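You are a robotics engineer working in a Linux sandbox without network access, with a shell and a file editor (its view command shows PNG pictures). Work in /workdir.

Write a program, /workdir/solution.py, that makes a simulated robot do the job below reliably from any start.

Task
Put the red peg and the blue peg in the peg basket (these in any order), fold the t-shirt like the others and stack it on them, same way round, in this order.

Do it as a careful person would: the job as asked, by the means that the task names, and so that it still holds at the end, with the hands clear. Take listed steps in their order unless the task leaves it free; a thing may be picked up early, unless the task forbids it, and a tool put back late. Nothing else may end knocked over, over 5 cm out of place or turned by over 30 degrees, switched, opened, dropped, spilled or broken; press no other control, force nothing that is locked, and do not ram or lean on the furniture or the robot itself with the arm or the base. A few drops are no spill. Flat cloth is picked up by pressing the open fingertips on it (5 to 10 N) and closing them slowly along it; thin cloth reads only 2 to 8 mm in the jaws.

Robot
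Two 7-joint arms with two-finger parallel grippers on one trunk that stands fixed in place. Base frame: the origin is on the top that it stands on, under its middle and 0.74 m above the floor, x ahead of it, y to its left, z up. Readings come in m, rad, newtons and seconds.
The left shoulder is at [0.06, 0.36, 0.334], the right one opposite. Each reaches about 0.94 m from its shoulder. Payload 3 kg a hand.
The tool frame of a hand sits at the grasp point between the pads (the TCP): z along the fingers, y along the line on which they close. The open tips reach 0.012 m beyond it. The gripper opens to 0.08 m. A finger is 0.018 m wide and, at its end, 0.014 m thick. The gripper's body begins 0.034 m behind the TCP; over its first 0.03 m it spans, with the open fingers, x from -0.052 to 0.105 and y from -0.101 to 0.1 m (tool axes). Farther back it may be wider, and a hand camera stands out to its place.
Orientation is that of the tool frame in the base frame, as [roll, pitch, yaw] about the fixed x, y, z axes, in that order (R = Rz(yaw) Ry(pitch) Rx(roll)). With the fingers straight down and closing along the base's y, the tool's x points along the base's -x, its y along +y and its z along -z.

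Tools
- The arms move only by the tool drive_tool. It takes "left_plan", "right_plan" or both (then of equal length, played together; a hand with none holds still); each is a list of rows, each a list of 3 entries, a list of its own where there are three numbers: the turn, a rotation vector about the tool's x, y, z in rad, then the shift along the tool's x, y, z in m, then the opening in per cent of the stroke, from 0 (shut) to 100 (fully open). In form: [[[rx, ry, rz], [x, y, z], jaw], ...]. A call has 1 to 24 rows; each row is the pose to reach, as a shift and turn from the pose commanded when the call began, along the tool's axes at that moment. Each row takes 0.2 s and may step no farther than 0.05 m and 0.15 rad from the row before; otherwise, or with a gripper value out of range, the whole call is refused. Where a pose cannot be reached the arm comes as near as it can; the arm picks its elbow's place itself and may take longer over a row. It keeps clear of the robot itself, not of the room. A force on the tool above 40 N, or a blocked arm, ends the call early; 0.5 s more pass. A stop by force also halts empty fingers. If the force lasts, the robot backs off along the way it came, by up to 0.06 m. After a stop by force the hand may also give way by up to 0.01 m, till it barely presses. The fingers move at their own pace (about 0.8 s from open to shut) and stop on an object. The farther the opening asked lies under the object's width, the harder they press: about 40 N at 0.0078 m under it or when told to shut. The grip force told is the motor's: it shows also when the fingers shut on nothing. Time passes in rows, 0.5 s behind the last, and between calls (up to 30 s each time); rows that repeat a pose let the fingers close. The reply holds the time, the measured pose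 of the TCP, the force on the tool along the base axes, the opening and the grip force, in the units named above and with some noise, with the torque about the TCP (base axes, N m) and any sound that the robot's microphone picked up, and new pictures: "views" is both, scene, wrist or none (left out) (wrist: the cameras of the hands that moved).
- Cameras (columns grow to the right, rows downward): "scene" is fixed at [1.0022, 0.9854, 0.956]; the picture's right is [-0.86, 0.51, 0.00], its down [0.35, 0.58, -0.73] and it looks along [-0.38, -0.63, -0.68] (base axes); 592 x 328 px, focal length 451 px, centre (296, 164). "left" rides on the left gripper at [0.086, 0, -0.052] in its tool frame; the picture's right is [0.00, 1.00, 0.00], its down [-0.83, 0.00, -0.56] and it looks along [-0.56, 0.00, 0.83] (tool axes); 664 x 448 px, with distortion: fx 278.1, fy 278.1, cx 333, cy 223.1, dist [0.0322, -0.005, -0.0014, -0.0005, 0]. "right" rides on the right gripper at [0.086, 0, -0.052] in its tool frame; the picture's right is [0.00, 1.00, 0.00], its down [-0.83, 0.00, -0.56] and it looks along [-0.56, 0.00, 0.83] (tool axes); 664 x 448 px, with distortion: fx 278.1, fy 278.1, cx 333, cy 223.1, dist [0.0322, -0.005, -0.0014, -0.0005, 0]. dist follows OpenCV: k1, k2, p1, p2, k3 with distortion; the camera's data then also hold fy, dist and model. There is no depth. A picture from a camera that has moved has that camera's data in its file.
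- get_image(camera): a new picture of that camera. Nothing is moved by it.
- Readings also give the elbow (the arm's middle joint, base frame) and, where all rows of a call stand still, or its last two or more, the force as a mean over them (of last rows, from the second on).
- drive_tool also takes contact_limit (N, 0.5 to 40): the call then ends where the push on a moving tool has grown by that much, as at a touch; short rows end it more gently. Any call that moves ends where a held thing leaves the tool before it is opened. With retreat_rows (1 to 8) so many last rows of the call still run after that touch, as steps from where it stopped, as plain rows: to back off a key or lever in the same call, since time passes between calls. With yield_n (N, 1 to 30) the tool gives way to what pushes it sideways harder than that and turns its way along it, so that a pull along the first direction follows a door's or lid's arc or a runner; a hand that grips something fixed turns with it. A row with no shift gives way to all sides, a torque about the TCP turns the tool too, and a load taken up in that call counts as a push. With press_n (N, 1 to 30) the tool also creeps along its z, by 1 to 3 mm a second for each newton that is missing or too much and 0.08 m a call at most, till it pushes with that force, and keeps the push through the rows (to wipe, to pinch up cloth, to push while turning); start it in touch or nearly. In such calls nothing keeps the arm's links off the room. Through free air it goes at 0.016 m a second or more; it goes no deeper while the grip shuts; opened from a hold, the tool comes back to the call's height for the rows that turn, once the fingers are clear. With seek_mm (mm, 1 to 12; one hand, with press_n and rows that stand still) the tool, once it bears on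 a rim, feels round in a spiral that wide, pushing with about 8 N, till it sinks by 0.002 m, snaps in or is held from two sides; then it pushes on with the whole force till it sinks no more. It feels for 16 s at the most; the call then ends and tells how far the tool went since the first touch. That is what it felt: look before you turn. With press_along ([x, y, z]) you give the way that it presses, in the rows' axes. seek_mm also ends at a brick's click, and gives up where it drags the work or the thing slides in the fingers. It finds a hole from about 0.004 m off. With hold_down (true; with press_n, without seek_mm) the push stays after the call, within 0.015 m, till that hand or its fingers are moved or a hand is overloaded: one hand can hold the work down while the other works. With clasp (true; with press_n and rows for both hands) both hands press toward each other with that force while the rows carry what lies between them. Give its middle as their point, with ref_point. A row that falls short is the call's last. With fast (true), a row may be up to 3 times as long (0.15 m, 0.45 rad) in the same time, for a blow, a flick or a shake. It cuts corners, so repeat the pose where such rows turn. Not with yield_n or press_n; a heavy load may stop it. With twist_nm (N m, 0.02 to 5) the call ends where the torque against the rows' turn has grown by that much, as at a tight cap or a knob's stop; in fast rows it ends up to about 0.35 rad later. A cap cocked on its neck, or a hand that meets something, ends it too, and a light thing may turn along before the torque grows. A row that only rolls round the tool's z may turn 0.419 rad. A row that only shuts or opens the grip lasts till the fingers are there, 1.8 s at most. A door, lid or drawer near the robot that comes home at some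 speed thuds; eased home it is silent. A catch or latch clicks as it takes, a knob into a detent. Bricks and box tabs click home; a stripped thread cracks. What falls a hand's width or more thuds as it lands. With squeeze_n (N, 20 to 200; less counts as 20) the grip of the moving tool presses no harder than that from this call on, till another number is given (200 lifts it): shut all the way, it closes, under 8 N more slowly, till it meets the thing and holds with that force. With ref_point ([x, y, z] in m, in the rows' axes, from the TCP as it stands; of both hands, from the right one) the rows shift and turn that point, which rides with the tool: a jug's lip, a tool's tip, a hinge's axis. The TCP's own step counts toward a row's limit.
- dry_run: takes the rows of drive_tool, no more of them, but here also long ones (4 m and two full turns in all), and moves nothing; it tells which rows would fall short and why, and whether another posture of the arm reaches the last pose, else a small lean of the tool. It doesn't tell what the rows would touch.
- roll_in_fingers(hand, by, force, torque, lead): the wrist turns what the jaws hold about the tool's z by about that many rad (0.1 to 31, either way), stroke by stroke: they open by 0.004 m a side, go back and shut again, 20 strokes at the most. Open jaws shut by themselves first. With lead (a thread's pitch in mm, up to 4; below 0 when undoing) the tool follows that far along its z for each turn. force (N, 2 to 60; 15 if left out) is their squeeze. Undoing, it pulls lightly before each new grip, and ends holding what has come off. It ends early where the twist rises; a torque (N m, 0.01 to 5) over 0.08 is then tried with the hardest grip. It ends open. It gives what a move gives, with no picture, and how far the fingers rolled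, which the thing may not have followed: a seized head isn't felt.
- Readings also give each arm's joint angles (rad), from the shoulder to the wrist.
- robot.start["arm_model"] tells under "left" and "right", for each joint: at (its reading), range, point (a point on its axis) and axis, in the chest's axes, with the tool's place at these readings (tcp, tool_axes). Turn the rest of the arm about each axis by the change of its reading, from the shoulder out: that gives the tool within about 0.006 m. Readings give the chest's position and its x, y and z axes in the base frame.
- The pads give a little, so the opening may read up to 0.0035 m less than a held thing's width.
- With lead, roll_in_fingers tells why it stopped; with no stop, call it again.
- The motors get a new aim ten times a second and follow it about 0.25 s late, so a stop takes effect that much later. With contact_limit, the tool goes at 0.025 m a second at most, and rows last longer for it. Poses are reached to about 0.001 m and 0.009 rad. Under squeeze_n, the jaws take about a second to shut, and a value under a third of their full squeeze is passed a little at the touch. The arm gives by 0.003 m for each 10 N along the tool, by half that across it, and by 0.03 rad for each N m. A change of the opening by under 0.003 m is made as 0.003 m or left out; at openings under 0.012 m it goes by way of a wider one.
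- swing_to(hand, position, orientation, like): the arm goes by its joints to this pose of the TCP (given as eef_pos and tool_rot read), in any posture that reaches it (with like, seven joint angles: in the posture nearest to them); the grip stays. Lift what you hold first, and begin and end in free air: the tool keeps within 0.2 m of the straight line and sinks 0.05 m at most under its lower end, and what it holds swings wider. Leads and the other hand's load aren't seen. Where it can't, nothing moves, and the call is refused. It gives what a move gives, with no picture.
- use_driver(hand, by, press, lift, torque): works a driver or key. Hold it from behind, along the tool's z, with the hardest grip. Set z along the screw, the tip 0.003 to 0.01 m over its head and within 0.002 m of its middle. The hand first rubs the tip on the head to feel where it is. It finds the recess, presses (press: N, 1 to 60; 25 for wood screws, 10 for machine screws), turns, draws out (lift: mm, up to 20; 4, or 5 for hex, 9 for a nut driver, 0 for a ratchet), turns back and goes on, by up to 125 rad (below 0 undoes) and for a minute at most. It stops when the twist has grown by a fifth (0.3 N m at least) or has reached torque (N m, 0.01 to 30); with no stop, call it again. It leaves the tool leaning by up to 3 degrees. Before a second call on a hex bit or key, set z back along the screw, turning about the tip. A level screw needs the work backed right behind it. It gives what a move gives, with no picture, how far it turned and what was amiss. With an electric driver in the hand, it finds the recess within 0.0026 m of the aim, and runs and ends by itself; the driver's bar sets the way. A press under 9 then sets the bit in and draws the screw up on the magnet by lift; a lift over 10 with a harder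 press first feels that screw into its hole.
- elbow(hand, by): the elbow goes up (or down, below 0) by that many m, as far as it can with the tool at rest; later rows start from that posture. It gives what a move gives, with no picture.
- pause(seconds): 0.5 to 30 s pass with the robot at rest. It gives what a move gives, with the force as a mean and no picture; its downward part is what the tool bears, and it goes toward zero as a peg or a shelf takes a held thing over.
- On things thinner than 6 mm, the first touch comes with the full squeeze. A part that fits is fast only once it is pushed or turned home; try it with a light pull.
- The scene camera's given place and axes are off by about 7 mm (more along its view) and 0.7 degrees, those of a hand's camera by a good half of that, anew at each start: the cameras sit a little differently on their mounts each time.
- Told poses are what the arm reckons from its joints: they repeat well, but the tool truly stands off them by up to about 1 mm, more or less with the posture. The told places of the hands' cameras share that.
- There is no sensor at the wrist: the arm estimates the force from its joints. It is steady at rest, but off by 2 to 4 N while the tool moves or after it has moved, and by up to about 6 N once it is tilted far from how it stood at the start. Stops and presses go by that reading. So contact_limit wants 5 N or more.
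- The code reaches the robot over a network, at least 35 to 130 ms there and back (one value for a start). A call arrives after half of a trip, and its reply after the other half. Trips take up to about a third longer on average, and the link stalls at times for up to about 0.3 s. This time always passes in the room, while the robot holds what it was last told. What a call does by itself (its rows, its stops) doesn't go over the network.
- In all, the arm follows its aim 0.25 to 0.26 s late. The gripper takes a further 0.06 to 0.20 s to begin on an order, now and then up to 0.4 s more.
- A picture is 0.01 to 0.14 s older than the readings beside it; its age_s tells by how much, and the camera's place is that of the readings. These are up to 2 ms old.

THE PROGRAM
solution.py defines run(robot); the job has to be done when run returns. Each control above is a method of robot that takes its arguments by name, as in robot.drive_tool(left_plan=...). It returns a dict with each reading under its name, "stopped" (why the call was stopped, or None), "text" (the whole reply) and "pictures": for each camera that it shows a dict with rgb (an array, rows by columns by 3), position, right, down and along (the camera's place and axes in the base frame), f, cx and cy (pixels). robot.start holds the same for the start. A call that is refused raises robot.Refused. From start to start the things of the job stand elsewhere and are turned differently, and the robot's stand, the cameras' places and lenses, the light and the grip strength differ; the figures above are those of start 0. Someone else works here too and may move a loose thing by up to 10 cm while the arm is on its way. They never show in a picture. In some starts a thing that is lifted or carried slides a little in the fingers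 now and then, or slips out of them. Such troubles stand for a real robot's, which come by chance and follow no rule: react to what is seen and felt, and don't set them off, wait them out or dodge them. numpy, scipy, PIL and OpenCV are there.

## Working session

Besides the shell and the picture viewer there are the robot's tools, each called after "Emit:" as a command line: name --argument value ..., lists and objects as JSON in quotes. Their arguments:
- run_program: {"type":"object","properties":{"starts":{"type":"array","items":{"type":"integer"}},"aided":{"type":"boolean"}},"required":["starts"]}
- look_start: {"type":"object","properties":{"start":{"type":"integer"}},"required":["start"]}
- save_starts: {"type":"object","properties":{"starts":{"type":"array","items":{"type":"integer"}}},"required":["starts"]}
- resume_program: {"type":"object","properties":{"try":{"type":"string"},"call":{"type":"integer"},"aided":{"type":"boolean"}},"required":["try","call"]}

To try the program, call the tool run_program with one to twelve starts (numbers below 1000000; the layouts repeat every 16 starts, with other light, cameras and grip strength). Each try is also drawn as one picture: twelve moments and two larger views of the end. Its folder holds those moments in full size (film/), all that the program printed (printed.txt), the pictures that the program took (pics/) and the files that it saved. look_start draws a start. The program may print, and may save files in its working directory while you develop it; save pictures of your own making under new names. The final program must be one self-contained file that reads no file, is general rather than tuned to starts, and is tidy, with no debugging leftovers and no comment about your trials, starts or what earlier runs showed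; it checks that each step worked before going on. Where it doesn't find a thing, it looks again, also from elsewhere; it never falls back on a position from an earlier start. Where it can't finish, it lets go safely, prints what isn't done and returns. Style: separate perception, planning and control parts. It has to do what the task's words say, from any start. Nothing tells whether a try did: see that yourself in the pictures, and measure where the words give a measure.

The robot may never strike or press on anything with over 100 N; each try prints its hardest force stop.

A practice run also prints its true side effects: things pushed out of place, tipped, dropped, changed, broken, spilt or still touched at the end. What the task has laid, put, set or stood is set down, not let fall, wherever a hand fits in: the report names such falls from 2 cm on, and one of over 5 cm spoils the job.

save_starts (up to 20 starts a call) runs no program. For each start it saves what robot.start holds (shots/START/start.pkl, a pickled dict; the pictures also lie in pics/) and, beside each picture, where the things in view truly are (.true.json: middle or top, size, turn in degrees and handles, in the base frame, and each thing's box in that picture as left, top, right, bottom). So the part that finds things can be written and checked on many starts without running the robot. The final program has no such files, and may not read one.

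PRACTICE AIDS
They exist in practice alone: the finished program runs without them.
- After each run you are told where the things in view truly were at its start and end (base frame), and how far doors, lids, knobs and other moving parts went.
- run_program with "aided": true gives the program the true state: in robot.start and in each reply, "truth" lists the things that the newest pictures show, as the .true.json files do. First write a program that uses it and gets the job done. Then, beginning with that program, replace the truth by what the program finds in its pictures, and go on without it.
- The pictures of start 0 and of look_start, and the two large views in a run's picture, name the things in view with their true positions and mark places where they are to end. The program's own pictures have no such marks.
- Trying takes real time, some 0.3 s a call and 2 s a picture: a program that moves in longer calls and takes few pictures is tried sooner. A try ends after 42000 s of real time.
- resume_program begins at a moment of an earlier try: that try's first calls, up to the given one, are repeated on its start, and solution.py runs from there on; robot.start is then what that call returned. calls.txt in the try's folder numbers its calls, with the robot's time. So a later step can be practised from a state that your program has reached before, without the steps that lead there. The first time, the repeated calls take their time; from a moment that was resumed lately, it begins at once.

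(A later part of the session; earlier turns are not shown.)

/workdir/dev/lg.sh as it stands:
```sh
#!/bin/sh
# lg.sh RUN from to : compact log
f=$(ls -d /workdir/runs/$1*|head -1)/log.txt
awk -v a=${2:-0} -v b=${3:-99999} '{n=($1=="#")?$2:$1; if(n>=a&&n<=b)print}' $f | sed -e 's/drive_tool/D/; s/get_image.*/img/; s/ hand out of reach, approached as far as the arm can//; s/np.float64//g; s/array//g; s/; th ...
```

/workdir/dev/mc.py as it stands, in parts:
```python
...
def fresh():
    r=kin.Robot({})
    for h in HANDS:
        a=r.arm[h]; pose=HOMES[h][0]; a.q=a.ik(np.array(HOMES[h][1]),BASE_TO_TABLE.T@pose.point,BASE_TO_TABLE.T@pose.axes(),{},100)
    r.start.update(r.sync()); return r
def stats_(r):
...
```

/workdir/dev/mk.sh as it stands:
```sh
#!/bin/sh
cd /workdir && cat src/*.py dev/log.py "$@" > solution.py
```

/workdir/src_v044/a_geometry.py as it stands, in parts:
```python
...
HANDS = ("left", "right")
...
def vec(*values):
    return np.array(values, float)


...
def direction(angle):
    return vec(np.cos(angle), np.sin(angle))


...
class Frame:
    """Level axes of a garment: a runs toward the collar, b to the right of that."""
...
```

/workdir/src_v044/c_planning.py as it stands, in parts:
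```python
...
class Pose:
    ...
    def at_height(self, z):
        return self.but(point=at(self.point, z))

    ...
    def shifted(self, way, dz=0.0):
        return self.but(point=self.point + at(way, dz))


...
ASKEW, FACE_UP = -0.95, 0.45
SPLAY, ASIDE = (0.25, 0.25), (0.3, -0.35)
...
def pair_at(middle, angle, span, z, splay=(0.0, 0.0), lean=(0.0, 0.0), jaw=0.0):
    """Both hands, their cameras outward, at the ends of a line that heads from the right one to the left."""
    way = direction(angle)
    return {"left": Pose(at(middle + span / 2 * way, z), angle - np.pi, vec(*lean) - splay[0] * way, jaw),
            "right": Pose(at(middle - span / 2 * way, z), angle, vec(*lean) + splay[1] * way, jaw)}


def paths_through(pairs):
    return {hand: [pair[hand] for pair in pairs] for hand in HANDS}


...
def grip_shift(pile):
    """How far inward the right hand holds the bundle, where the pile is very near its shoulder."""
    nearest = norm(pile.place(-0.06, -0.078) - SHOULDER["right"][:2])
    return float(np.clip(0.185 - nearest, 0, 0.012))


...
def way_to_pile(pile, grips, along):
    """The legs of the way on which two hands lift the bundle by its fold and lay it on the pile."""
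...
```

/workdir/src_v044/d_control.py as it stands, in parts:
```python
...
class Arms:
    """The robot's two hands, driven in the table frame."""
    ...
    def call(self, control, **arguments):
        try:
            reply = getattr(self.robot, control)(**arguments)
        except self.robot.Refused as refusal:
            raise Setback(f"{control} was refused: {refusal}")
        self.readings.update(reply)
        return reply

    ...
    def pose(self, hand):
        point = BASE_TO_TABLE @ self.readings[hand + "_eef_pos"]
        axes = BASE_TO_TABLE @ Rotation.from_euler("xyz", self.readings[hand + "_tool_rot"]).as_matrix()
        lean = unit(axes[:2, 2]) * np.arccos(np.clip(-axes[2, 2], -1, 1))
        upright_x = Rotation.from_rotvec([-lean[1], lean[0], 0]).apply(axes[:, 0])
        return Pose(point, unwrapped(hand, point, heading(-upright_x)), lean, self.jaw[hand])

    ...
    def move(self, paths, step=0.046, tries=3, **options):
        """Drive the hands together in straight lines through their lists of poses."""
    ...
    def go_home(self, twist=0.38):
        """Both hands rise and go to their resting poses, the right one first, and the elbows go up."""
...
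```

View /workdir/view/a.png

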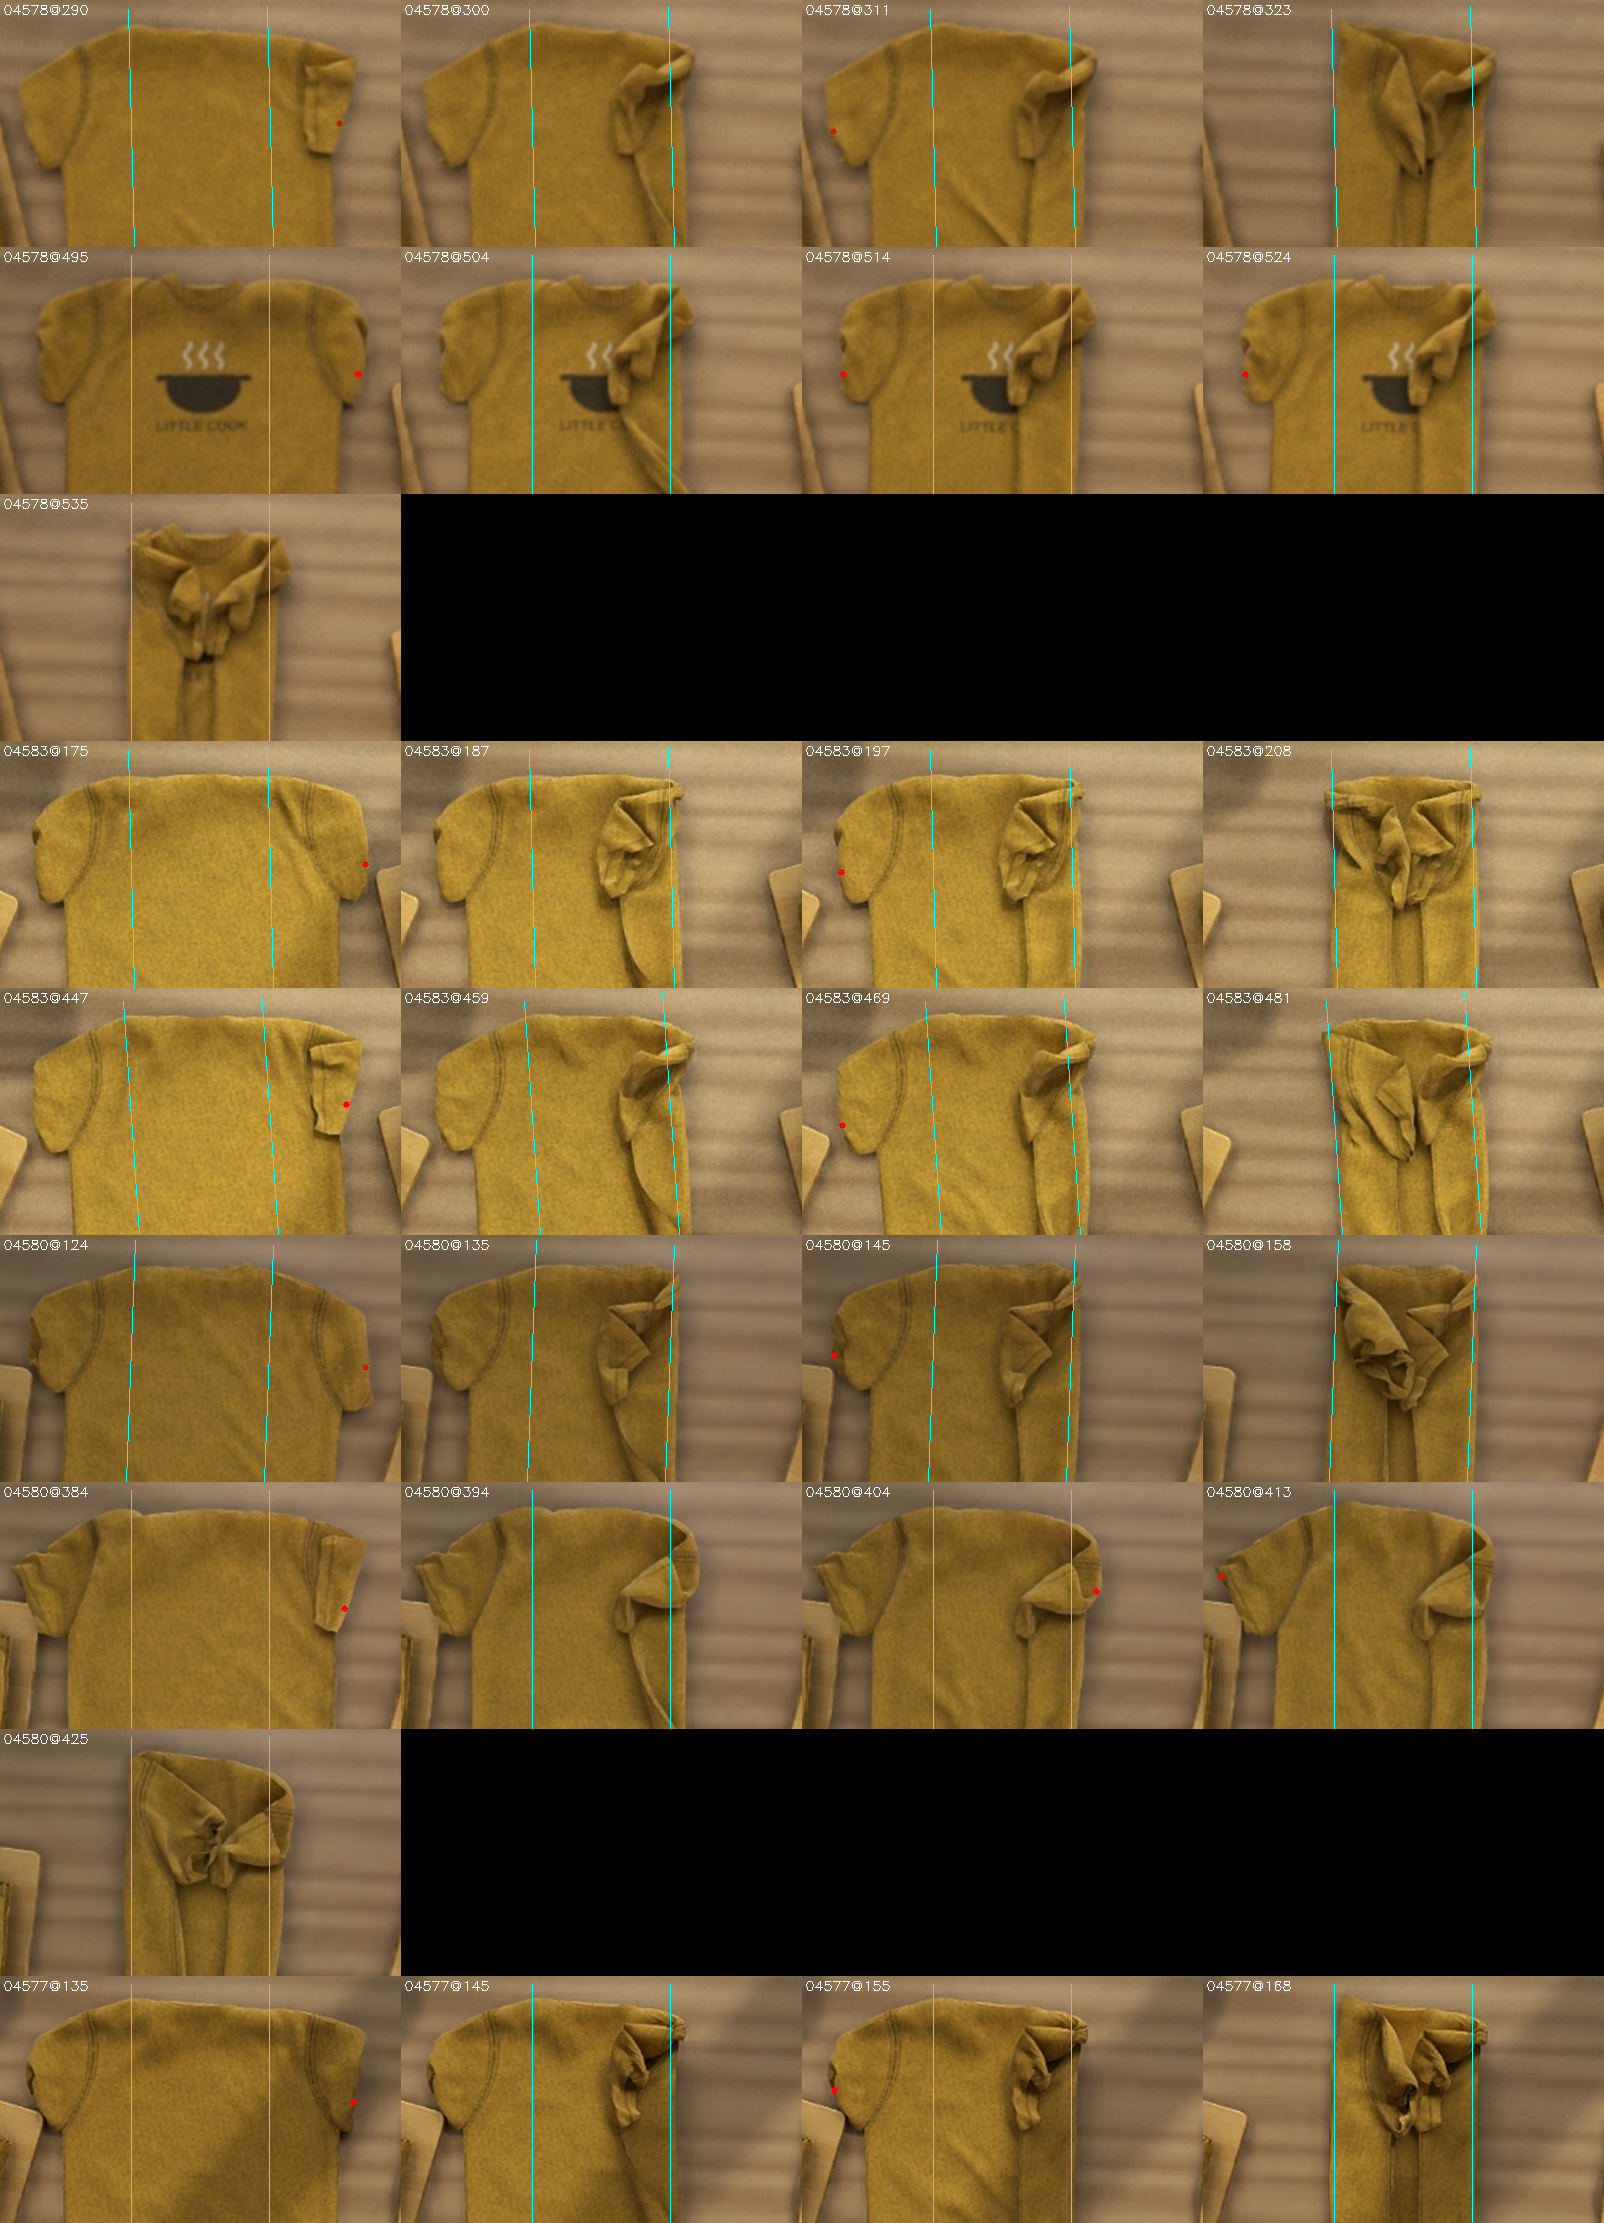

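```bash
cd /workdir && f() { sh dev/lg.sh $1 $2 $3 400 | grep -v '^#' | sed -E 's/ F\[[^]]*\]//g; s/ t=[0-9.]+//' | cut -c1-190; echo; }; f 045_start78 365 383; f 045_start80 468 483 | sed -n '1,5p;10,16p'; grep -c elbow runs/045*/log.txt; grep -B1 elbow runs/045_start78/log.txt | cut -c1-130 | head -8; grep '495 misfit' runs/045_start78/log.txt; head -c 900 runs/041_start10/printed.txt
```

```text
365 D l:[0.141,-0.291,0.358] y-1.57 o79.7 q[0.7,0.3,0.4,1.6,0.1,1.8,0.3] r:[0.031,-0.661,0.301] y-0.79 o79.7 q[-0.1,-0.3,-0.1,2.5,-0.0,1.0,-0.2]
366 img
367 D l:[0.459,-0.313,0.458] y-1.57 o79.7 q[0.4,0.4,0.2,1.1,-0.2,2.2,-0.2] r:[0.03,-0.66,0.299] y-0.79 o79.7 q[-0.1,-0.3,-0.1,2.5,-0.0,1.0,-0.2]
368 img
369 D l:[0.587,-0.363,0.047] y-2.72 o39.8 q[-0.2,0.9,0.5,1.7,-0.1,0.9,-1.6] r:[0.441,-0.427,0.047] y0.42 o39.6 q[0.5,1.0,0.2,1.3,-0.3,1.3,-0.5]
370 D l:[0.589,-0.363,0.03] y-2.72 o39.8 q[-0.2,0.9,0.5,1.7,-0.1,0.8,-1.7] r:[0.443,-0.428,0.029] y0.42 o39.6 q[0.5,1.0,0.2,1.3,-0.3,1.3,-0.5]
371 D l:[0.588,-0.362,0.023] y-2.72 o39.8 q[-0.2,0.9,0.5,1.7,-0.1,0.8,-1.7] r:[0.442,-0.428,0.024] y0.42 o39.8 q[0.5,1.0,0.2,1.3,-0.3,1.3,-0.5]
372 D l:[0.588,-0.363,0.019] y-2.72 o39.8 q[-0.2,0.9,0.5,1.6,-0.1,0.8,-1.7] r:[0.442,-0.428,0.02] y0.42 o39.8 q[0.5,1.0,0.2,1.3,-0.3,1.2,-0.5]
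373 D l:[0.589,-0.363,0.018] y-2.72 o39.6 q[-0.2,0.9,0.5,1.6,-0.1,0.8,-1.7] r:[0.443,-0.428,0.019] y0.43 o39.8 q[0.5,1.0,0.2,1.2,-0.3,1.3,-0.5]
374 D l:[0.589,-0.364,0.019] y-2.72 o5.9 q[-0.2,0.9,0.5,1.6,-0.1,0.8,-1.6] r:[0.443,-0.429,0.021] y0.42 o3.5 q[0.5,1.0,0.2,1.2,-0.3,1.3,-0.5]
375 D l:[0.452,-0.246,0.329] y-2.71 o5.7 q[-0.6,-0.3,0.9,2.3,0.6,1.2,-1.9] r:[0.308,-0.311,0.326] y0.42 o3.4 q[0.3,-0.1,0.4,2.2,0.0,1.1,-0.5]
376 D l:[0.145,-0.116,0.329] y-2.90 o5.7 q[-0.1,-0.7,0.8,2.5,1.0,1.7,-1.8] r:[-0.01,-0.159,0.33] y0.24 o3.4 q[0.7,-1.0,0.3,2.9,0.7,1.6,-0.3]
377 D l:[0.146,-0.124,0.269] y-2.89 o5.6 q[-0.2,-0.4,1.0,2.5,0.9,1.6,-1.8] r:[-0.011,-0.159,0.27] y0.25 o3.4 q[0.7,-0.9,0.3,2.9,0.7,1.4,-0.4]
378 D l:[0.167,-0.208,0.192] y-2.90 o5.6 q[-0.4,-0.0,1.3,2.5,0.8,0.9,-1.8] r:[0.014,-0.255,0.192] y0.25 o3.4 q[0.5,-0.5,0.2,3.0,0.5,1.2,-0.7]
379 D l:[0.206,-0.359,0.073] y-2.89 o5.5 q[0.2,0.9,0.7,1.7,-0.3,1.2,-1.1] r:[0.05,-0.399,0.072] y0.24 o3.4 q[0.3,0.1,0.0,2.8,0.4,0.8,-1.1]
380 D l:[0.206,-0.359,0.072] y-2.89 o21.6 q[0.2,0.9,0.7,1.7,-0.3,1.2,-1.1] r:[0.05,-0.399,0.072] y0.24 o22.3 q[0.3,0.1,0.0,2.8,0.4,0.8,-1.1]
381 D l:[0.21,-0.374,0.123] y-2.89 o21.6 q[0.2,0.8,0.8,1.7,-0.2,1.3,-1.1] r:[0.053,-0.413,0.122] y0.24 o22.3 q[0.2,-0.1,0.0,2.8,0.3,0.9,-1.0]
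382 D l:[0.21,-0.374,0.2] y-2.89 o21.6 q[0.2,0.7,0.8,1.6,-0.2,1.4,-1.1] r:[0.031,-0.66,0.3] y-0.78 o79.9 q[-0.1,-0.3,-0.1,2.5,-0.0,1.0,-0.2]
383 swing_to l:[0.461,-0.311,0.459] y-1.57 o21.6 q[0.4,0.4,0.2,1.1,-0.2,2.2,-0.2] r:[0.031,-0.66,0.3] y-0.78 o79.9 q[-0.1,-0.3,-0.1,2.5,-0.0,1.0,-0.2]

468 D l:[0.139,-0.293,0.359] y-1.57 o80.1 q[0.7,0.3,0.4,1.6,0.1,1.8,0.3] r:[0.031,-0.661,0.3] y-0.78 o79.6 q[-0.1,-0.3,-0.1,2.5,-0.0,1.0,-0.2]
469 img
470 D l:[0.461,-0.31,0.458] y-1.57 o80.1 q[0.4,0.4,0.2,1.1,-0.2,2.2,-0.2] r:[0.031,-0.66,0.3] y-0.79 o79.6 q[-0.1,-0.3,-0.1,2.5,-0.0,1.0,-0.2]
471 img
472 D l:[0.584,-0.356,0.046] y-2.65 o40.0 q[-0.2,0.9,0.5,1.7,-0.2,0.8,-1.6] r:[0.444,-0.432,0.048] y0.50 o39.5 q[0.4,1.0,0.2,1.3,-0.3,1.3,-0.5]
477 D l:[0.585,-0.357,0.019] y-2.65 o5.7 q[-0.2,0.9,0.5,1.7,-0.2,0.8,-1.6] r:[0.446,-0.433,0.02] y0.50 o3.1 q[0.4,1.0,0.2,1.2,-0.3,1.3,-0.5]
478 D l:[0.448,-0.243,0.328] y-2.64 o5.5 q[-0.6,-0.3,0.9,2.3,0.7,1.2,-1.9] r:[0.31,-0.316,0.326] y0.50 o2.9 q[0.3,-0.1,0.5,2.2,0.0,1.1,-0.6]
479 D l:[0.206,-0.138,0.33] y-3.25 o5.5 q[-0.2,-0.7,0.9,2.4,0.8,1.7,-2.1] r:[0.046,-0.13,0.33] y-0.11 o2.9 q[0.7,-0.9,0.4,2.8,0.8,1.3,-0.1]
480 D l:[0.205,-0.144,0.27] y-3.25 o5.5 q[-0.3,-0.4,1.1,2.4,0.7,1.6,-2.1] r:[0.044,-0.13,0.27] y-0.10 o2.9 q[0.7,-0.8,0.4,2.9,0.9,1.2,-0.2]
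481 D l:[0.196,-0.23,0.191] y-3.25 o5.5 q[-0.4,0.1,1.2,2.4,0.6,0.9,-2.0] r:[0.034,-0.228,0.191] y-0.11 o2.9 q[0.5,-0.5,0.3,2.9,0.7,1.2,-0.4]
482 D l:[0.178,-0.394,0.074] y-3.25 o5.7 q[0.2,1.2,1.1,1.4,-0.7,1.5,-1.1] r:[0.018,-0.376,0.073] y-0.11 o2.9 q[0.2,-0.0,0.1,2.9,0.7,0.7,-1.0]
483 D l:[0.178,-0.394,0.074] y-3.25 o21.6 q[0.2,1.2,1.1,1.4,-0.7,1.5,-1.1] r:[0.018,-0.376,0.073] y-0.11 o21.6 q[0.2,-0.0,0.1,2.9,0.7,0.7,-1.0]
runs/045_start77/log.txt:1
runs/045_start78/log.txt:0
runs/045_start80/log.txt:0
runs/045_start83/log.txt:0
# 495 misfit 0.043 area 0.161 length 0.548 [ 0.46920723 -0.15027711]
0.131 -0.261 81 mast [0.22, 0.236, 0.21, 0.069] 0.9,0.5/1.0,0.2 -0.3,0.9/-0.1,0.4 -0.6,0.9/-0.8,0.5 -0.4,1.1/-0.7,0.5 0.2,1.3/-0.5,0.4 0.9,0.7/-0.0,0.2
-0.002 -0.243 88 mast [0.18, 0.122, 0.22, 0.055] 0.9,0.6/1.0,0.4 -0.4,1.1/-0.1,0.7 -0.7,0.9/-1.2,0.4 -0.2,1.2/-0.8,0.5 0.4,1.2/-0.5,0.5 0.9,0.6/-0.0,0.3
0.038 -0.259 63 mast [0.21, 0.229, 0.2, 0.067] 0.9,0.5/1.1,0.4 -0.3,0.9/-0.1,0.8 -0.5,1.0/-1.1,0.7 -0.2,1.1/-1.0,0.8 0.6,1.0/-0.5,0.7 1.2,0.6/0.0,0.5
0.018 -0.255 104 mast [0.2, 0.088, 0.21, 0.056] 0.9,0.5/1.1,0.6 -0.3,0.9/-0.1,1.1 -0.7,0.8/-1.2,0.5 -0.4,1.0/-0.9,0.7 0.1,1.1/-0.6,0.7 0.9,0.8/0.0,0.5
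0.105 -0.274 104 mast [0.2, 0.135, 0.23, 0.076] 0.9,0.5/1.0,0.2 -0.3,0.9/-0.1,0.5 -0.7,0.9/-1.0,0.3 -0.4,1.1/-0.9,0.4 -0.0,1.4/-0.6,0.3 0.8,0.6/0.1,0.1
0.061 -0.272 90 mast [0.2, 0.138, 0.22, 0.058] 0.8,0.4/1.0,0.3 -0.3,0.8/-0.1,0.6 -0.7,0.8/-1.2,0.4 -0.3,0.9/-0.9,0.5 0.2,1.0/-0.6,0.5 0.9,0.6/
```

```bash
cd /workdir && cat dev/kin.py dev/mc.py dev/r4.py dev/r5.py dev/rooms.py; grep -B1 -A1 elbow runs/045_start77/log.txt | cut -c1-140
```

```text
import pickle, numpy as np
from scipy.spatial.transform import Rotation as Ro
START=pickle.load(open('/workdir/shots/10/start.pkl','rb'))
def rot(ax,t):
    K=np.array([[0,-ax[2],ax[1]],[ax[2],0,-ax[0]],[-ax[1],ax[0],0]]); return np.eye(3)+np.sin(t)*K+(1-np.cos(t))*K@K
class Arm:
    def __init__(s,h):
        m=START['arm_model'][h]; s.at=np.array(m['at']); s.rng=np.array(m['range']); s.P=np.array(m['point'])+[0,0,0.3341]
        s.A=np.array(m['axis']); s.A/=np.linalg.norm(s.A,axis=1)[:,None]; s.tcp=np.array(m['tcp'])+[0,0,0.3341]
        s.R0=Ro.from_matrix(np.array(m['tool_axes']).T).as_matrix(); s.q=s.at.copy()
    def fk(s,q):
        R=np.eye(3); t=np.zeros(3); P=[];A=[]
        for i in range(7):
            P.append(R@s.P[i]+t); A.append(R@s.A[i]); r=rot(s.A[i],q[i]-s.at[i]); t=R@(s.P[i]-r@s.P[i])+t; R=R@r
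        p=R@s.tcp+t; P=np.array(P);A=np.array(A)
        return p,R@s.R0,np.vstack([np.cross(A,p-P).T,A.T]),P
    def ik(s,q,p,R,par,its=30):
        q=q.copy(); q0=q.copy(); W=np.array(par.get('w',[1]*7),float)
        for k in range(its):
            pp,RR,J,_=s.fk(q); e=np.r_[p-pp,Ro.from_matrix(R@RR.T).as_rotvec()]
            if np.abs(e).max()<1e-4 and k>=par.get('min',0): break
            Jw=J/W; Jp=Jw.T@np.linalg.inv(J@Jw.T+par.get('d',1e-4)*np.eye(6)); dq=Jp@e
            if par.get('k'):
                dq+=(np.eye(7)-Jp@J)@(par['k']*(par['ref'](s,q0)-q))
            dq*=min(1,0.2/np.abs(dq).max()); q=np.clip(q+dq,s.rng[:,0],s.rng[:,1])
        return q
class Robot:
    class Refused(Exception): pass
    def __init__(s,par={}):
        s.arm={h:Arm(h) for h in ('left','right')}; s.par=par; s.st={k:v for k,v in START.items() if k!='pictures'}; s.start=dict(START); s.trace=[]
    def sync(s):
        for h,a in s.arm.items():
            p,R,_,P=a.fk(a.q); s.st[h+'_eef_pos']=p.tolist(); s.st[h+'_tool_rot']=Ro.from_matrix(R).as_euler('xyz').tolist(); s.st[h+'_joint angles']=a.q.tolist(); s.st[h+'_elbow']=P[3].tolist()
        return dict(s.st,stopped=None,text='')
    def drive_tool(s,left_plan=None,right_plan=None,**k):
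        for h,plan in (('left',left_plan),('right',right_plan)):
            if plan is None: continue
            a=s.arm[h]; p0,R0,_,_=a.fk(a.q)
            for r,p,j in plan:
                goal=p0+R0@p; a.q=a.ik(a.q,goal,R0@Ro.from_rotvec(r).as_matrix(),s.par); f=a.fk(a.q); s.trace.append((h,a.q.copy(),np.linalg.norm(f[0]-goal),f[3]))
            s.st[h+'_opening']=max(j*0.0008,0.003)
        return s.sync()
    def swing_to(s,hand,position,orientation,like):
        a=s.arm[hand]; a.q=a.ik(np.array(like),np.array(position),Ro.from_euler('xyz',orientation).as_matrix(),{},100); return s.sync()
    def elbow(s,**k): return s.sync()
    def pause(s,**k): return s.sync()
import sys,re,os,glob; sys.path.insert(0,'/workdir/dev'); from kin import *; import kin
os.makedirs('/tmp/mock',exist_ok=True); os.chdir('/tmp/mock')
exec(''.join(open(f).read() for f in sorted(glob.glob('/workdir/src/*.py'))))
def log(*a): pass
def tee(*a): pass
def fresh():
    r=kin.Robot({})
    for h in HANDS:
        a=r.arm[h]; pose=HOMES[h][0]; a.q=a.ik(np.array(HOMES[h][1]),BASE_TO_TABLE.T@pose.point,BASE_TO_TABLE.T@pose.axes(),{},100)
    r.start.update(r.sync()); return r
def stats_(r):
    o={}
    for h in HANDS:
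        T=[t for t in r.trace if t[0]==h]
        if not T: continue
        P=np.array([t[3]@BASE_TO_TABLE.T for t in T]); Q=np.array([t[1] for t in T])
        seg=np.concatenate([P[:,i]+(P[:,j]-P[:,i])*k for i,j in ((1,3),(3,5),(5,6)) for k in np.linspace(0,1,6)])
        o[h]=(P[:,2:4,1].max(),np.linalg.norm(seg[:,:2],axis=1).min(),np.abs(Q[:,2]).max(),max(t[2] for t in T),P[:,2:4,0].min())
    return o
room=Room(Frame(vec(0.1,-0.265),1.5),vec(0.8,-0.2))
def gaps(arms):
    out = []
    for h in HANDS:
        p = arms.pose(h); pts = [SHOULDER[h][:2], (BASE_TO_TABLE @ arms.readings[h + '_elbow'])[:2], (p.point - 0.21 * p.axes()[:, 2])[:2]]
        arm = min(norm(a + (b - a) * t) for a, b in zip(pts, pts[1:]) for t in np.linspace(0, 1, 20))
        out.append((round(arm, 2), round(np.linalg.norm((p.point + HAND_BODY @ p.axes().T)[:, :2], axis=1).min(), 3)))
    return out
def qs(arms): return '/'.join(','.join(f"{arms.readings[h + '_joint angles'][k]:.1f}" for k in (1, 2)) for h in HANDS) + ('SHORT' if 'short' in arms.readings['text'] else '')
def run(robot):
    arms = Arms(robot); arms.go_home()
    for u, v, deg in ((.131,-.261,81),(-.002,-.243,88),(.038,-.259,63),(.018,-.255,104),(.105,-.274,104),(.061,-.272,90),(.068,-.245,65),(.104,-.245,97),(.12,-.269,67),(.093,-.249,84),(.126,-.254,72)):
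        pile = Frame(vec(u, v), np.radians(deg)); span = 0.156 - grip_shift(pile) * 2 / 3; along = direction(FACE_UP + np.pi / 2)
        grips = pair_at(vec(0.507, -0.382), FACE_UP, span, 0.024, ASIDE, 0.13 * along)
        worst = [9, 9, 9, 9]; notes = []
        try:
            arms.move({h: [grips[h].at_height(0.14), grips[h]] for h in HANDS}); notes.append(qs(arms))
            for leg in way_to_pile(pile, grips, along):
                arms.move(paths_through(leg), step=0.027); notes.append(qs(arms))
                worst = np.minimum(worst, np.ravel(gaps(arms)))
            arms.move({h: [arms.pose(h).shifted(-0.015 * pile.along, 0.05)] for h in HANDS})
        except Setback as s: notes.append('FAIL ' + str(s)[:70])
        print(u, v, deg, 'mast', np.array(worst).tolist(), ' '.join(notes).replace(', ', ','))
        arms.go_home()
def run(robot):
    key, arms, room = resumed(robot)
    try:
        shirt = find_shirt(remounted(robot.start['pictures']['left'], arms.mount), room.pile, room.basket)
        if shirt.area > 0.12: shirt = Folding(arms, room).do(shirt, find_hem(shirt))
        Stacking(arms, room).do(shirt)
    except Setback as s:
        arms.robot.get_image(camera='scene'); recover(arms, room, s); look_at_shirt(arms, room)
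# writes dev/rooms_.py: known rooms for resumes, keyed by the times of the pictures
import glob,re,os
out=[]
for d in sorted(glob.glob('/workdir/runs/0*')):
    if not os.path.exists(d+'/log.txt') or int(os.path.basename(d)[:3])<29: continue
    L=open(d+'/log.txt').read(); m=re.search(r'mount (\[.*?\])',L); r=re.search(r'(Room\(.*\))',L)
    if m and r: out.append((os.path.basename(d),m.group(1),r.group(1).replace('array','np.array'),[float(x) for x in re.findall(r'get_image t=([\d.]+)',L)]))
open('/workdir/dev/rooms_.py','w').write('ROOMS = [\n'+''.join(f'({n!r},{m},{r},{t}),\n' for n,m,r,t in out)+''']
def resumed(robot):
    arms = Arms(robot); pic = robot.start['pictures']['left']; pile = find_pile(pic); basket = find_basket(pic); t = robot.start['time_s']
    n, m, room, _ = min(ROOMS, key=lambda r: (norm(basket - r[2].basket) if basket is not None else 0) + (norm(pile.origin - r[2].pile.origin) if pile else 0) + 0.01 * min([1] + [abs(t - x) for x in r[3]]))
    arms.mount = np.array(m); log('resumed', n, t); log('mount', m); log(room)
    return n, arms, room
''')
490 drive_tool t=1072.5 l:[0.631,-0.099,0.498] y-0.01 o4.2 F[0,0,-1] q[0.7,-0.4,-0.6,2.0,-0.2,1.5,0.9] r:[0.31,-0.099,0.497] y-0.02 o3.6 F[0
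491 elbow t=1073.6 l:[0.631,-0.099,0.498] y-0.01 o4.2 F[-1,0,-1] q[0.6,-0.4,-0.5,2.0,-0.2,1.5,0.9] r:[0.309,-0.098,0.497] y-0.02 o3.6 F[0,0,
492 drive_tool t=1078.5 l:[0.629,-0.423,0.025] y-0.02 o4.2 F[-1,-2,0] q[0.5,1.0,-0.3,1.4,0.4,0.8,0.9] r:[0.309,-0.424,0.026] y-0.02 o3.6 F[-
```

```bash
cd /workdir && cat > /tmp/m1.py <<'E'
exec(open('/workdir/dev/mc.py').read())
def setq3(r,h,q3):
    a=r.arm[h]; p,R,_,_=a.fk(a.q)
    for _ in range(200):
        J=a.fk(a.q)[2]; n=np.linalg.svd(J)[2][-1]; e=q3-a.q[2]
        if abs(e)<0.005: break
        a.q=a.ik(a.q+n*np.clip(e/n[2],-0.05,0.05),p,R,{})
for u,v,deg in ((.112,-.274,82),(.038,-.259,63),(-.002,-.243,88),(.105,-.274,104),(.126,-.254,72)):
  for q3 in (0.6,0.3,0.0,-0.3):
    r=fresh(); arms=Arms(r)
    pile = Frame(vec(u, v), np.radians(deg)); span = 0.156 - grip_shift(pile) * 2 / 3; along = direction(FACE_UP + np.pi / 2)
    grips = pair_at(vec(0.515, -0.392), FACE_UP, span, 0.024, ASIDE, 0.13 * along)
    arms.move({h: [grips[h].at_height(0.14), grips[h]] for h in HANDS}); nat=r.arm['left'].q[2]
    setq3(r,'left',q3); out=[r.arm['left'].q.round(1).tolist()]
    for leg in way_to_pile(pile, grips, along):
        arms.move(paths_through(leg), step=0.027); out.append(r.arm['left'].q[[0,1,2,6]].round(1).tolist())
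    print(u,deg,round(nat,2),str(out).replace(', ',','), round(stats_(r)['left'][1],2))
E
python3 /tmp/m1.py
```

```text
0.112 82 0.18 [[-0.3,0.9,0.6,1.7,-0.3,0.8,-1.5],[-0.8,-0.4,1.1,-2.0],[-0.3,-0.7,1.0,-2.2],[-0.5,-0.5,1.2,-2.2],[-1.1,-0.3,1.8,-2.3],[-1.6,-1.1,2.2,-2.1]] 0.13
0.112 82 0.18 [[-0.0,0.8,0.3,1.7,0.1,0.8,-1.8],[-0.2,-0.2,0.5,-1.8],[0.1,-0.5,0.6,-2.0],[0.0,-0.2,0.7,-2.0],[0.0,0.1,0.8,-2.1],[0.6,0.8,0.4,-1.5]] 0.25
0.112 82 0.18 [[0.3,0.8,-0.0,1.7,0.4,0.9,-1.9],[0.3,-0.2,0.1,-1.8],[0.5,-0.4,0.3,-1.9],[0.5,-0.2,0.3,-1.9],[0.5,0.1,0.3,-2.2],[0.8,0.8,0.1,-1.6]] 0.28
0.112 82 0.18 [[0.5,0.8,-0.3,1.7,0.7,0.9,-2.1],[0.7,-0.2,-0.3,-1.7],[0.9,-0.4,-0.1,-1.8],[1.0,-0.2,-0.1,-1.9],[1.0,0.1,-0.2,-2.2],[1.1,0.8,-0.2,-1.8]] 0.24
0.038 63 0.18 [[-0.3,0.9,0.6,1.7,-0.3,0.8,-1.5],[-0.8,-0.4,1.1,-2.0],[-0.3,-0.6,1.0,-2.5],[-0.5,-0.3,1.3,-2.4],[-0.2,0.6,1.1,-2.2],[0.6,1.2,0.7,-1.8]] 0.19
0.038 63 0.18 [[-0.0,0.8,0.3,1.7,0.1,0.8,-1.7],[-0.2,-0.2,0.5,-1.8],[0.1,-0.4,0.7,-2.3],[0.1,-0.1,0.7,-2.3],[0.1,0.4,0.7,-2.4],[0.7,1.2,0.5,-1.9]] 0.24
0.038 63 0.18 [[0.3,0.8,0.0,1.7,0.4,0.9,-1.9],[0.3,-0.2,0.1,-1.8],[0.6,-0.3,0.3,-2.2],[0.6,-0.1,0.3,-2.2],[0.5,0.3,0.3,-2.5],[0.8,1.1,0.2,-2.0]] 0.26
0.038 63 0.18 [[0.5,0.8,-0.3,1.7,0.7,0.9,-2.1],[0.7,-0.2,-0.3,-1.7],[1.0,-0.3,-0.1,-2.1],[1.0,-0.1,-0.2,-2.2],[1.0,0.3,-0.2,-2.6],[1.0,1.1,-0.1,-2.1]] 0.25
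-0.002 88 0.18 [[-0.3,0.9,0.6,1.7,-0.3,0.8,-1.5],[-0.8,-0.4,1.1,-2.0],[-0.1,-0.7,0.9,-2.0],[-0.4,-0.2,1.2,-2.1],[-0.3,0.4,1.2,-2.2],[0.5,0.9,0.6,-1.6]] 0.18
-0.002 88 0.18 [[-0.0,0.8,0.3,1.7,0.1,0.8,-1.7],[-0.2,-0.2,0.5,-1.8],[0.3,-0.5,0.7,-1.9],[0.2,-0.1,0.7,-2.0],[0.2,0.2,0.7,-2.3],[0.6,0.8,0.4,-1.7]] 0.22
-0.002 88 0.18 [[0.3,0.8,0.0,1.7,0.4,0.9,-1.9],[0.3,-0.2,0.1,-1.8],[0.7,-0.4,0.3,-1.8],[0.7,-0.1,0.2,-2.0],[0.7,0.2,0.2,-2.3],[0.9,0.8,0.1,-1.8]] 0.22
-0.002 88 0.18 [[0.5,0.8,-0.3,1.7,0.7,0.9,-2.1],[0.7,-0.2,-0.3,-1.7],[1.1,-0.4,-0.1,-1.7],[1.1,-0.1,-0.2,-2.0],[1.1,0.2,-0.2,-2.4],[1.1,0.8,-0.2,-1.9]] 0.22
0.105 104 0.18 [[-0.3,0.9,0.6,1.7,-0.3,0.8,-1.5],[-0.8,-0.4,1.1,-2.0],[-0.2,-0.8,0.9,-1.8],[-0.4,-0.6,1.2,-1.8],[-0.7,-0.5,1.5,-2.1],[-1.5,-1.0,2.1,-1.9]] 0.1
0.105 104 0.18 [[-0.0,0.8,0.3,1.7,0.1,0.8,-1.8],[-0.2,-0.2,0.5,-1.8],[0.2,-0.6,0.7,-1.7],[0.1,-0.3,0.8,-1.7],[0.1,-0.0,0.8,-1.9],[0.4,0.7,0.5,-1.2]] 0.22
0.105 104 0.18 [[0.3,0.8,-0.0,1.7,0.4,0.9,-1.9],[0.3,-0.2,0.1,-1.8],[0.6,-0.5,0.3,-1.5],[0.6,-0.2,0.3,-1.6],[0.6,-0.0,0.3,-1.9],[0.7,0.7,0.2,-1.4]] 0.25
0.105 104 0.18 [[0.5,0.8,-0.3,1.7,0.7,0.9,-2.1],[0.7,-0.2,-0.3,-1.7],[1.0,-0.5,-0.1,-1.4],[1.0,-0.2,-0.1,-1.6],[1.0,-0.0,-0.1,-1.9],[1.0,0.7,-0.1,-1.5]] 0.25
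0.126 72 0.18 [[-0.3,0.9,0.6,1.7,-0.3,0.8,-1.5],[-0.8,-0.4,1.1,-2.0],[-0.4,-0.6,1.0,-2.4],[-0.5,-0.4,1.2,-2.3],[-1.2,-0.3,1.9,-2.5],[-1.6,-1.0,2.3,-2.2]] 0.14
0.126 72 0.18 [[-0.0,0.8,0.3,1.7,0.1,0.8,-1.8],[-0.2,-0.2,0.5,-1.8],[0.0,-0.4,0.6,-2.2],[0.0,-0.2,0.7,-2.1],[0.0,0.1,0.8,-2.2],[0.5,0.9,0.5,-1.7]] 0.26
0.126 72 0.18 [[0.3,0.8,-0.0,1.7,0.4,0.9,-1.9],[0.3,-0.2,0.1,-1.8],[0.5,-0.3,0.2,-2.1],[0.5,-0.1,0.3,-2.1],[0.5,0.1,0.3,-2.3],[0.8,0.8,0.2,-1.8]] 0.29
0.126 72 0.18 [[0.5,0.8,-0.3,1.7,0.7,0.9,-2.1],[0.7,-0.2,-0.3,-1.7],[0.9,-0.3,-0.2,-2.0],[0.9,-0.1,-0.2,-2.0],[0.9,0.1,-0.2,-2.3],[1.0,0.8,-0.2,-2.0]] 0.25
```

```bash
cd /workdir && cat > dev/r7.py <<'E'
def qs(arms): return '/'.join(','.join(f"{arms.readings[h + '_joint angles'][k]:.2f}" for k in (0, 1, 2)) for h in HANDS[:1]) + ('SHORT' if 'short' in arms.readings['text'] else '')
def run(robot):
    arms = Arms(robot); arms.go_home()
    for k, (u, v, deg) in enumerate(((.112,-.274,82),(.033,-.258,65),(.126,-.254,72),(.112,-.274,82),(.033,-.258,65),(-.002,-.243,88),(.105,-.274,104))):
        pile = Frame(vec(u, v), np.radians(deg)); span = 0.154 - grip_shift(pile) * 2 / 3; along = direction(FACE_UP + np.pi / 2)
        grips = pair_at(vec(0.52, -0.395), FACE_UP, span, 0.022, ASIDE, 0.13 * along)
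        notes = []
        try:
            arms.move({h: [grips[h].at_height(0.14), grips[h]] for h in HANDS}); notes.append(qs(arms))
            legs = way_to_pile(pile, grips, along)
            arms.move(paths_through([pair_at(vec(0.52, -0.395) + 0.01 * along, FACE_UP, span, 0.06, (0.35, 0.0))])); notes.append(qs(arms))
            if k in (3, 4):
                for _ in range(2):
                    q = np.array(arms.readings['left_joint angles']); like = q + np.array([0.3, 0, -0.3, 0, 0.3, 0, -0.2])
                    arms.call('swing_to', hand='left', position=list(arms.readings['left_eef_pos']), orientation=list(arms.readings['left_tool_rot']), like=like.tolist()); notes.append('S' + qs(arms))
            else:
                for _ in range(2):
                    arms.call('elbow', hand='left', by=0.2); notes.append('E' + qs(arms))
            for leg in [legs[0][1:]] + legs[1:]:
                arms.move(paths_through(leg), step=0.027); notes.append(qs(arms))
            arms.move({h: [arms.pose(h).shifted(-0.015 * pile.along, 0.05)] for h in HANDS})
        except Setback as s: notes.append('FAIL ' + str(s)[:170])
        print(u, v, deg, ' '.join(notes).replace(', ', ','))
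        arms.go_home()
E
sh dev/mk.sh dev/r7.py
```

```text
(no output)
```

Emit:
resume_program --try "044_start10" --call 7

```text
start 10: the program ran to its end; ended at 232 s after 88 calls; force stops 0; side effects: none; picture: runs/046_start10/film.png
truly, at the start (base frame, m): red peg middle [0.763, 0.289, 0.018], turned 29.0 degrees; peg basket top [0.708, 0.425, 0.015], turned -146.0 degrees; blue peg middle [0.813, 0.323, 0.018], turned 38.0 degrees; yellow t-shirt middle [0.446, 0.119, 0.035], its own corners (two of the hem, then the upper outer ends) [[0.5, 0.059, 0.002], [0.434, 0.1, 0.001], [0.504, 0.201, 0.001], [0.438, 0.025, 0.003]], the middle of its top edge [0.419, 0.221, 0.002], 17% lying open; peg basket middle [0.708, 0.425, 0.033], turned -146.0 degrees
truly, at the end (base frame, m): red peg middle [0.763, 0.289, 0.018], turned 29.0 degrees; peg basket top [0.708, 0.425, 0.015], turned -146.0 degrees; blue peg middle [0.813, 0.323, 0.018], turned 38.0 degrees; yellow t-shirt middle [0.521, 0.681, 0.034], its own corners (two of the hem, then the upper outer ends) [[0.563, 0.746, 0.002], [0.538, 0.69, 0.031], [0.459, 0.706, 0.001], [0.588, 0.682, 0.005]], the middle of its top edge [0.432, 0.657, 0.002], 15% lying open
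0.112 -0.274 82 -0.29,0.96,0.62 -0.42,0.86,0.71 E0.11,0.68,0.15 E0.11,0.68,0.15 0.11,-0.20,0.23 0.40,-0.39,0.36 0.40,-0.18,0.41 0.41,0.09,0.41 0.35,0.96,0.73
0.033 -0.258 65 -0.29,0.97,0.63 -0.41,0.86,0.71 E0.13,0.68,0.14 E0.13,0.68,0.14 0.13,-0.20,0.22 0.45,-0.36,0.41 0.44,-0.12,0.40 0.43,0.34,0.39 0.65,1.13,0.50
0.126 -0.254 72 -0.15,0.90,0.46 -0.26,0.77,0.54 E0.04,0.69,0.24 E0.04,0.69,0.24 0.00,-0.20,0.33 0.26,-0.35,0.43 0.26,-0.15,0.49 0.28,0.12,0.51 0.56,0.87,0.45
0.112 -0.274 82 -0.17,0.91,0.48 -0.28,0.78,0.57 S-0.06,0.71,0.33 S0.20,0.68,0.06 0.24,-0.18,0.11 0.51,-0.38,0.26 0.51,-0.17,0.29 0.52,0.08,0.29 0.31,0.99,0.78
0.033 -0.258 65 -0.36,1.02,0.72 -0.48,0.91,0.79 S-0.27,0.78,0.56 S-0.04,0.71,0.33 -0.11,-0.21,0.46 0.21,-0.40,0.62 0.20,-0.15,0.64 0.22,0.37,0.61 0.64,1.14,0.51
-0.002 -0.243 88 -0.35,1.02,0.71 -0.48,0.91,0.79 E0.07,0.69,0.20 E0.07,0.69,0.20 0.05,-0.20,0.29 0.50,-0.43,0.44 0.48,-0.09,0.39 0.50,0.18,0.41 0.55,0.88,0.50
0.105 -0.274 104 -0.22,0.92,0.54 -0.33,0.81,0.62 E-0.14,0.73,0.41 E0.00,0.70,0.27 -0.04,-0.20,0.38 0.32,-0.55,0.54 0.28,-0.24,0.55 0.29,-0.03,0.62 0.24,0.87,0.71
```

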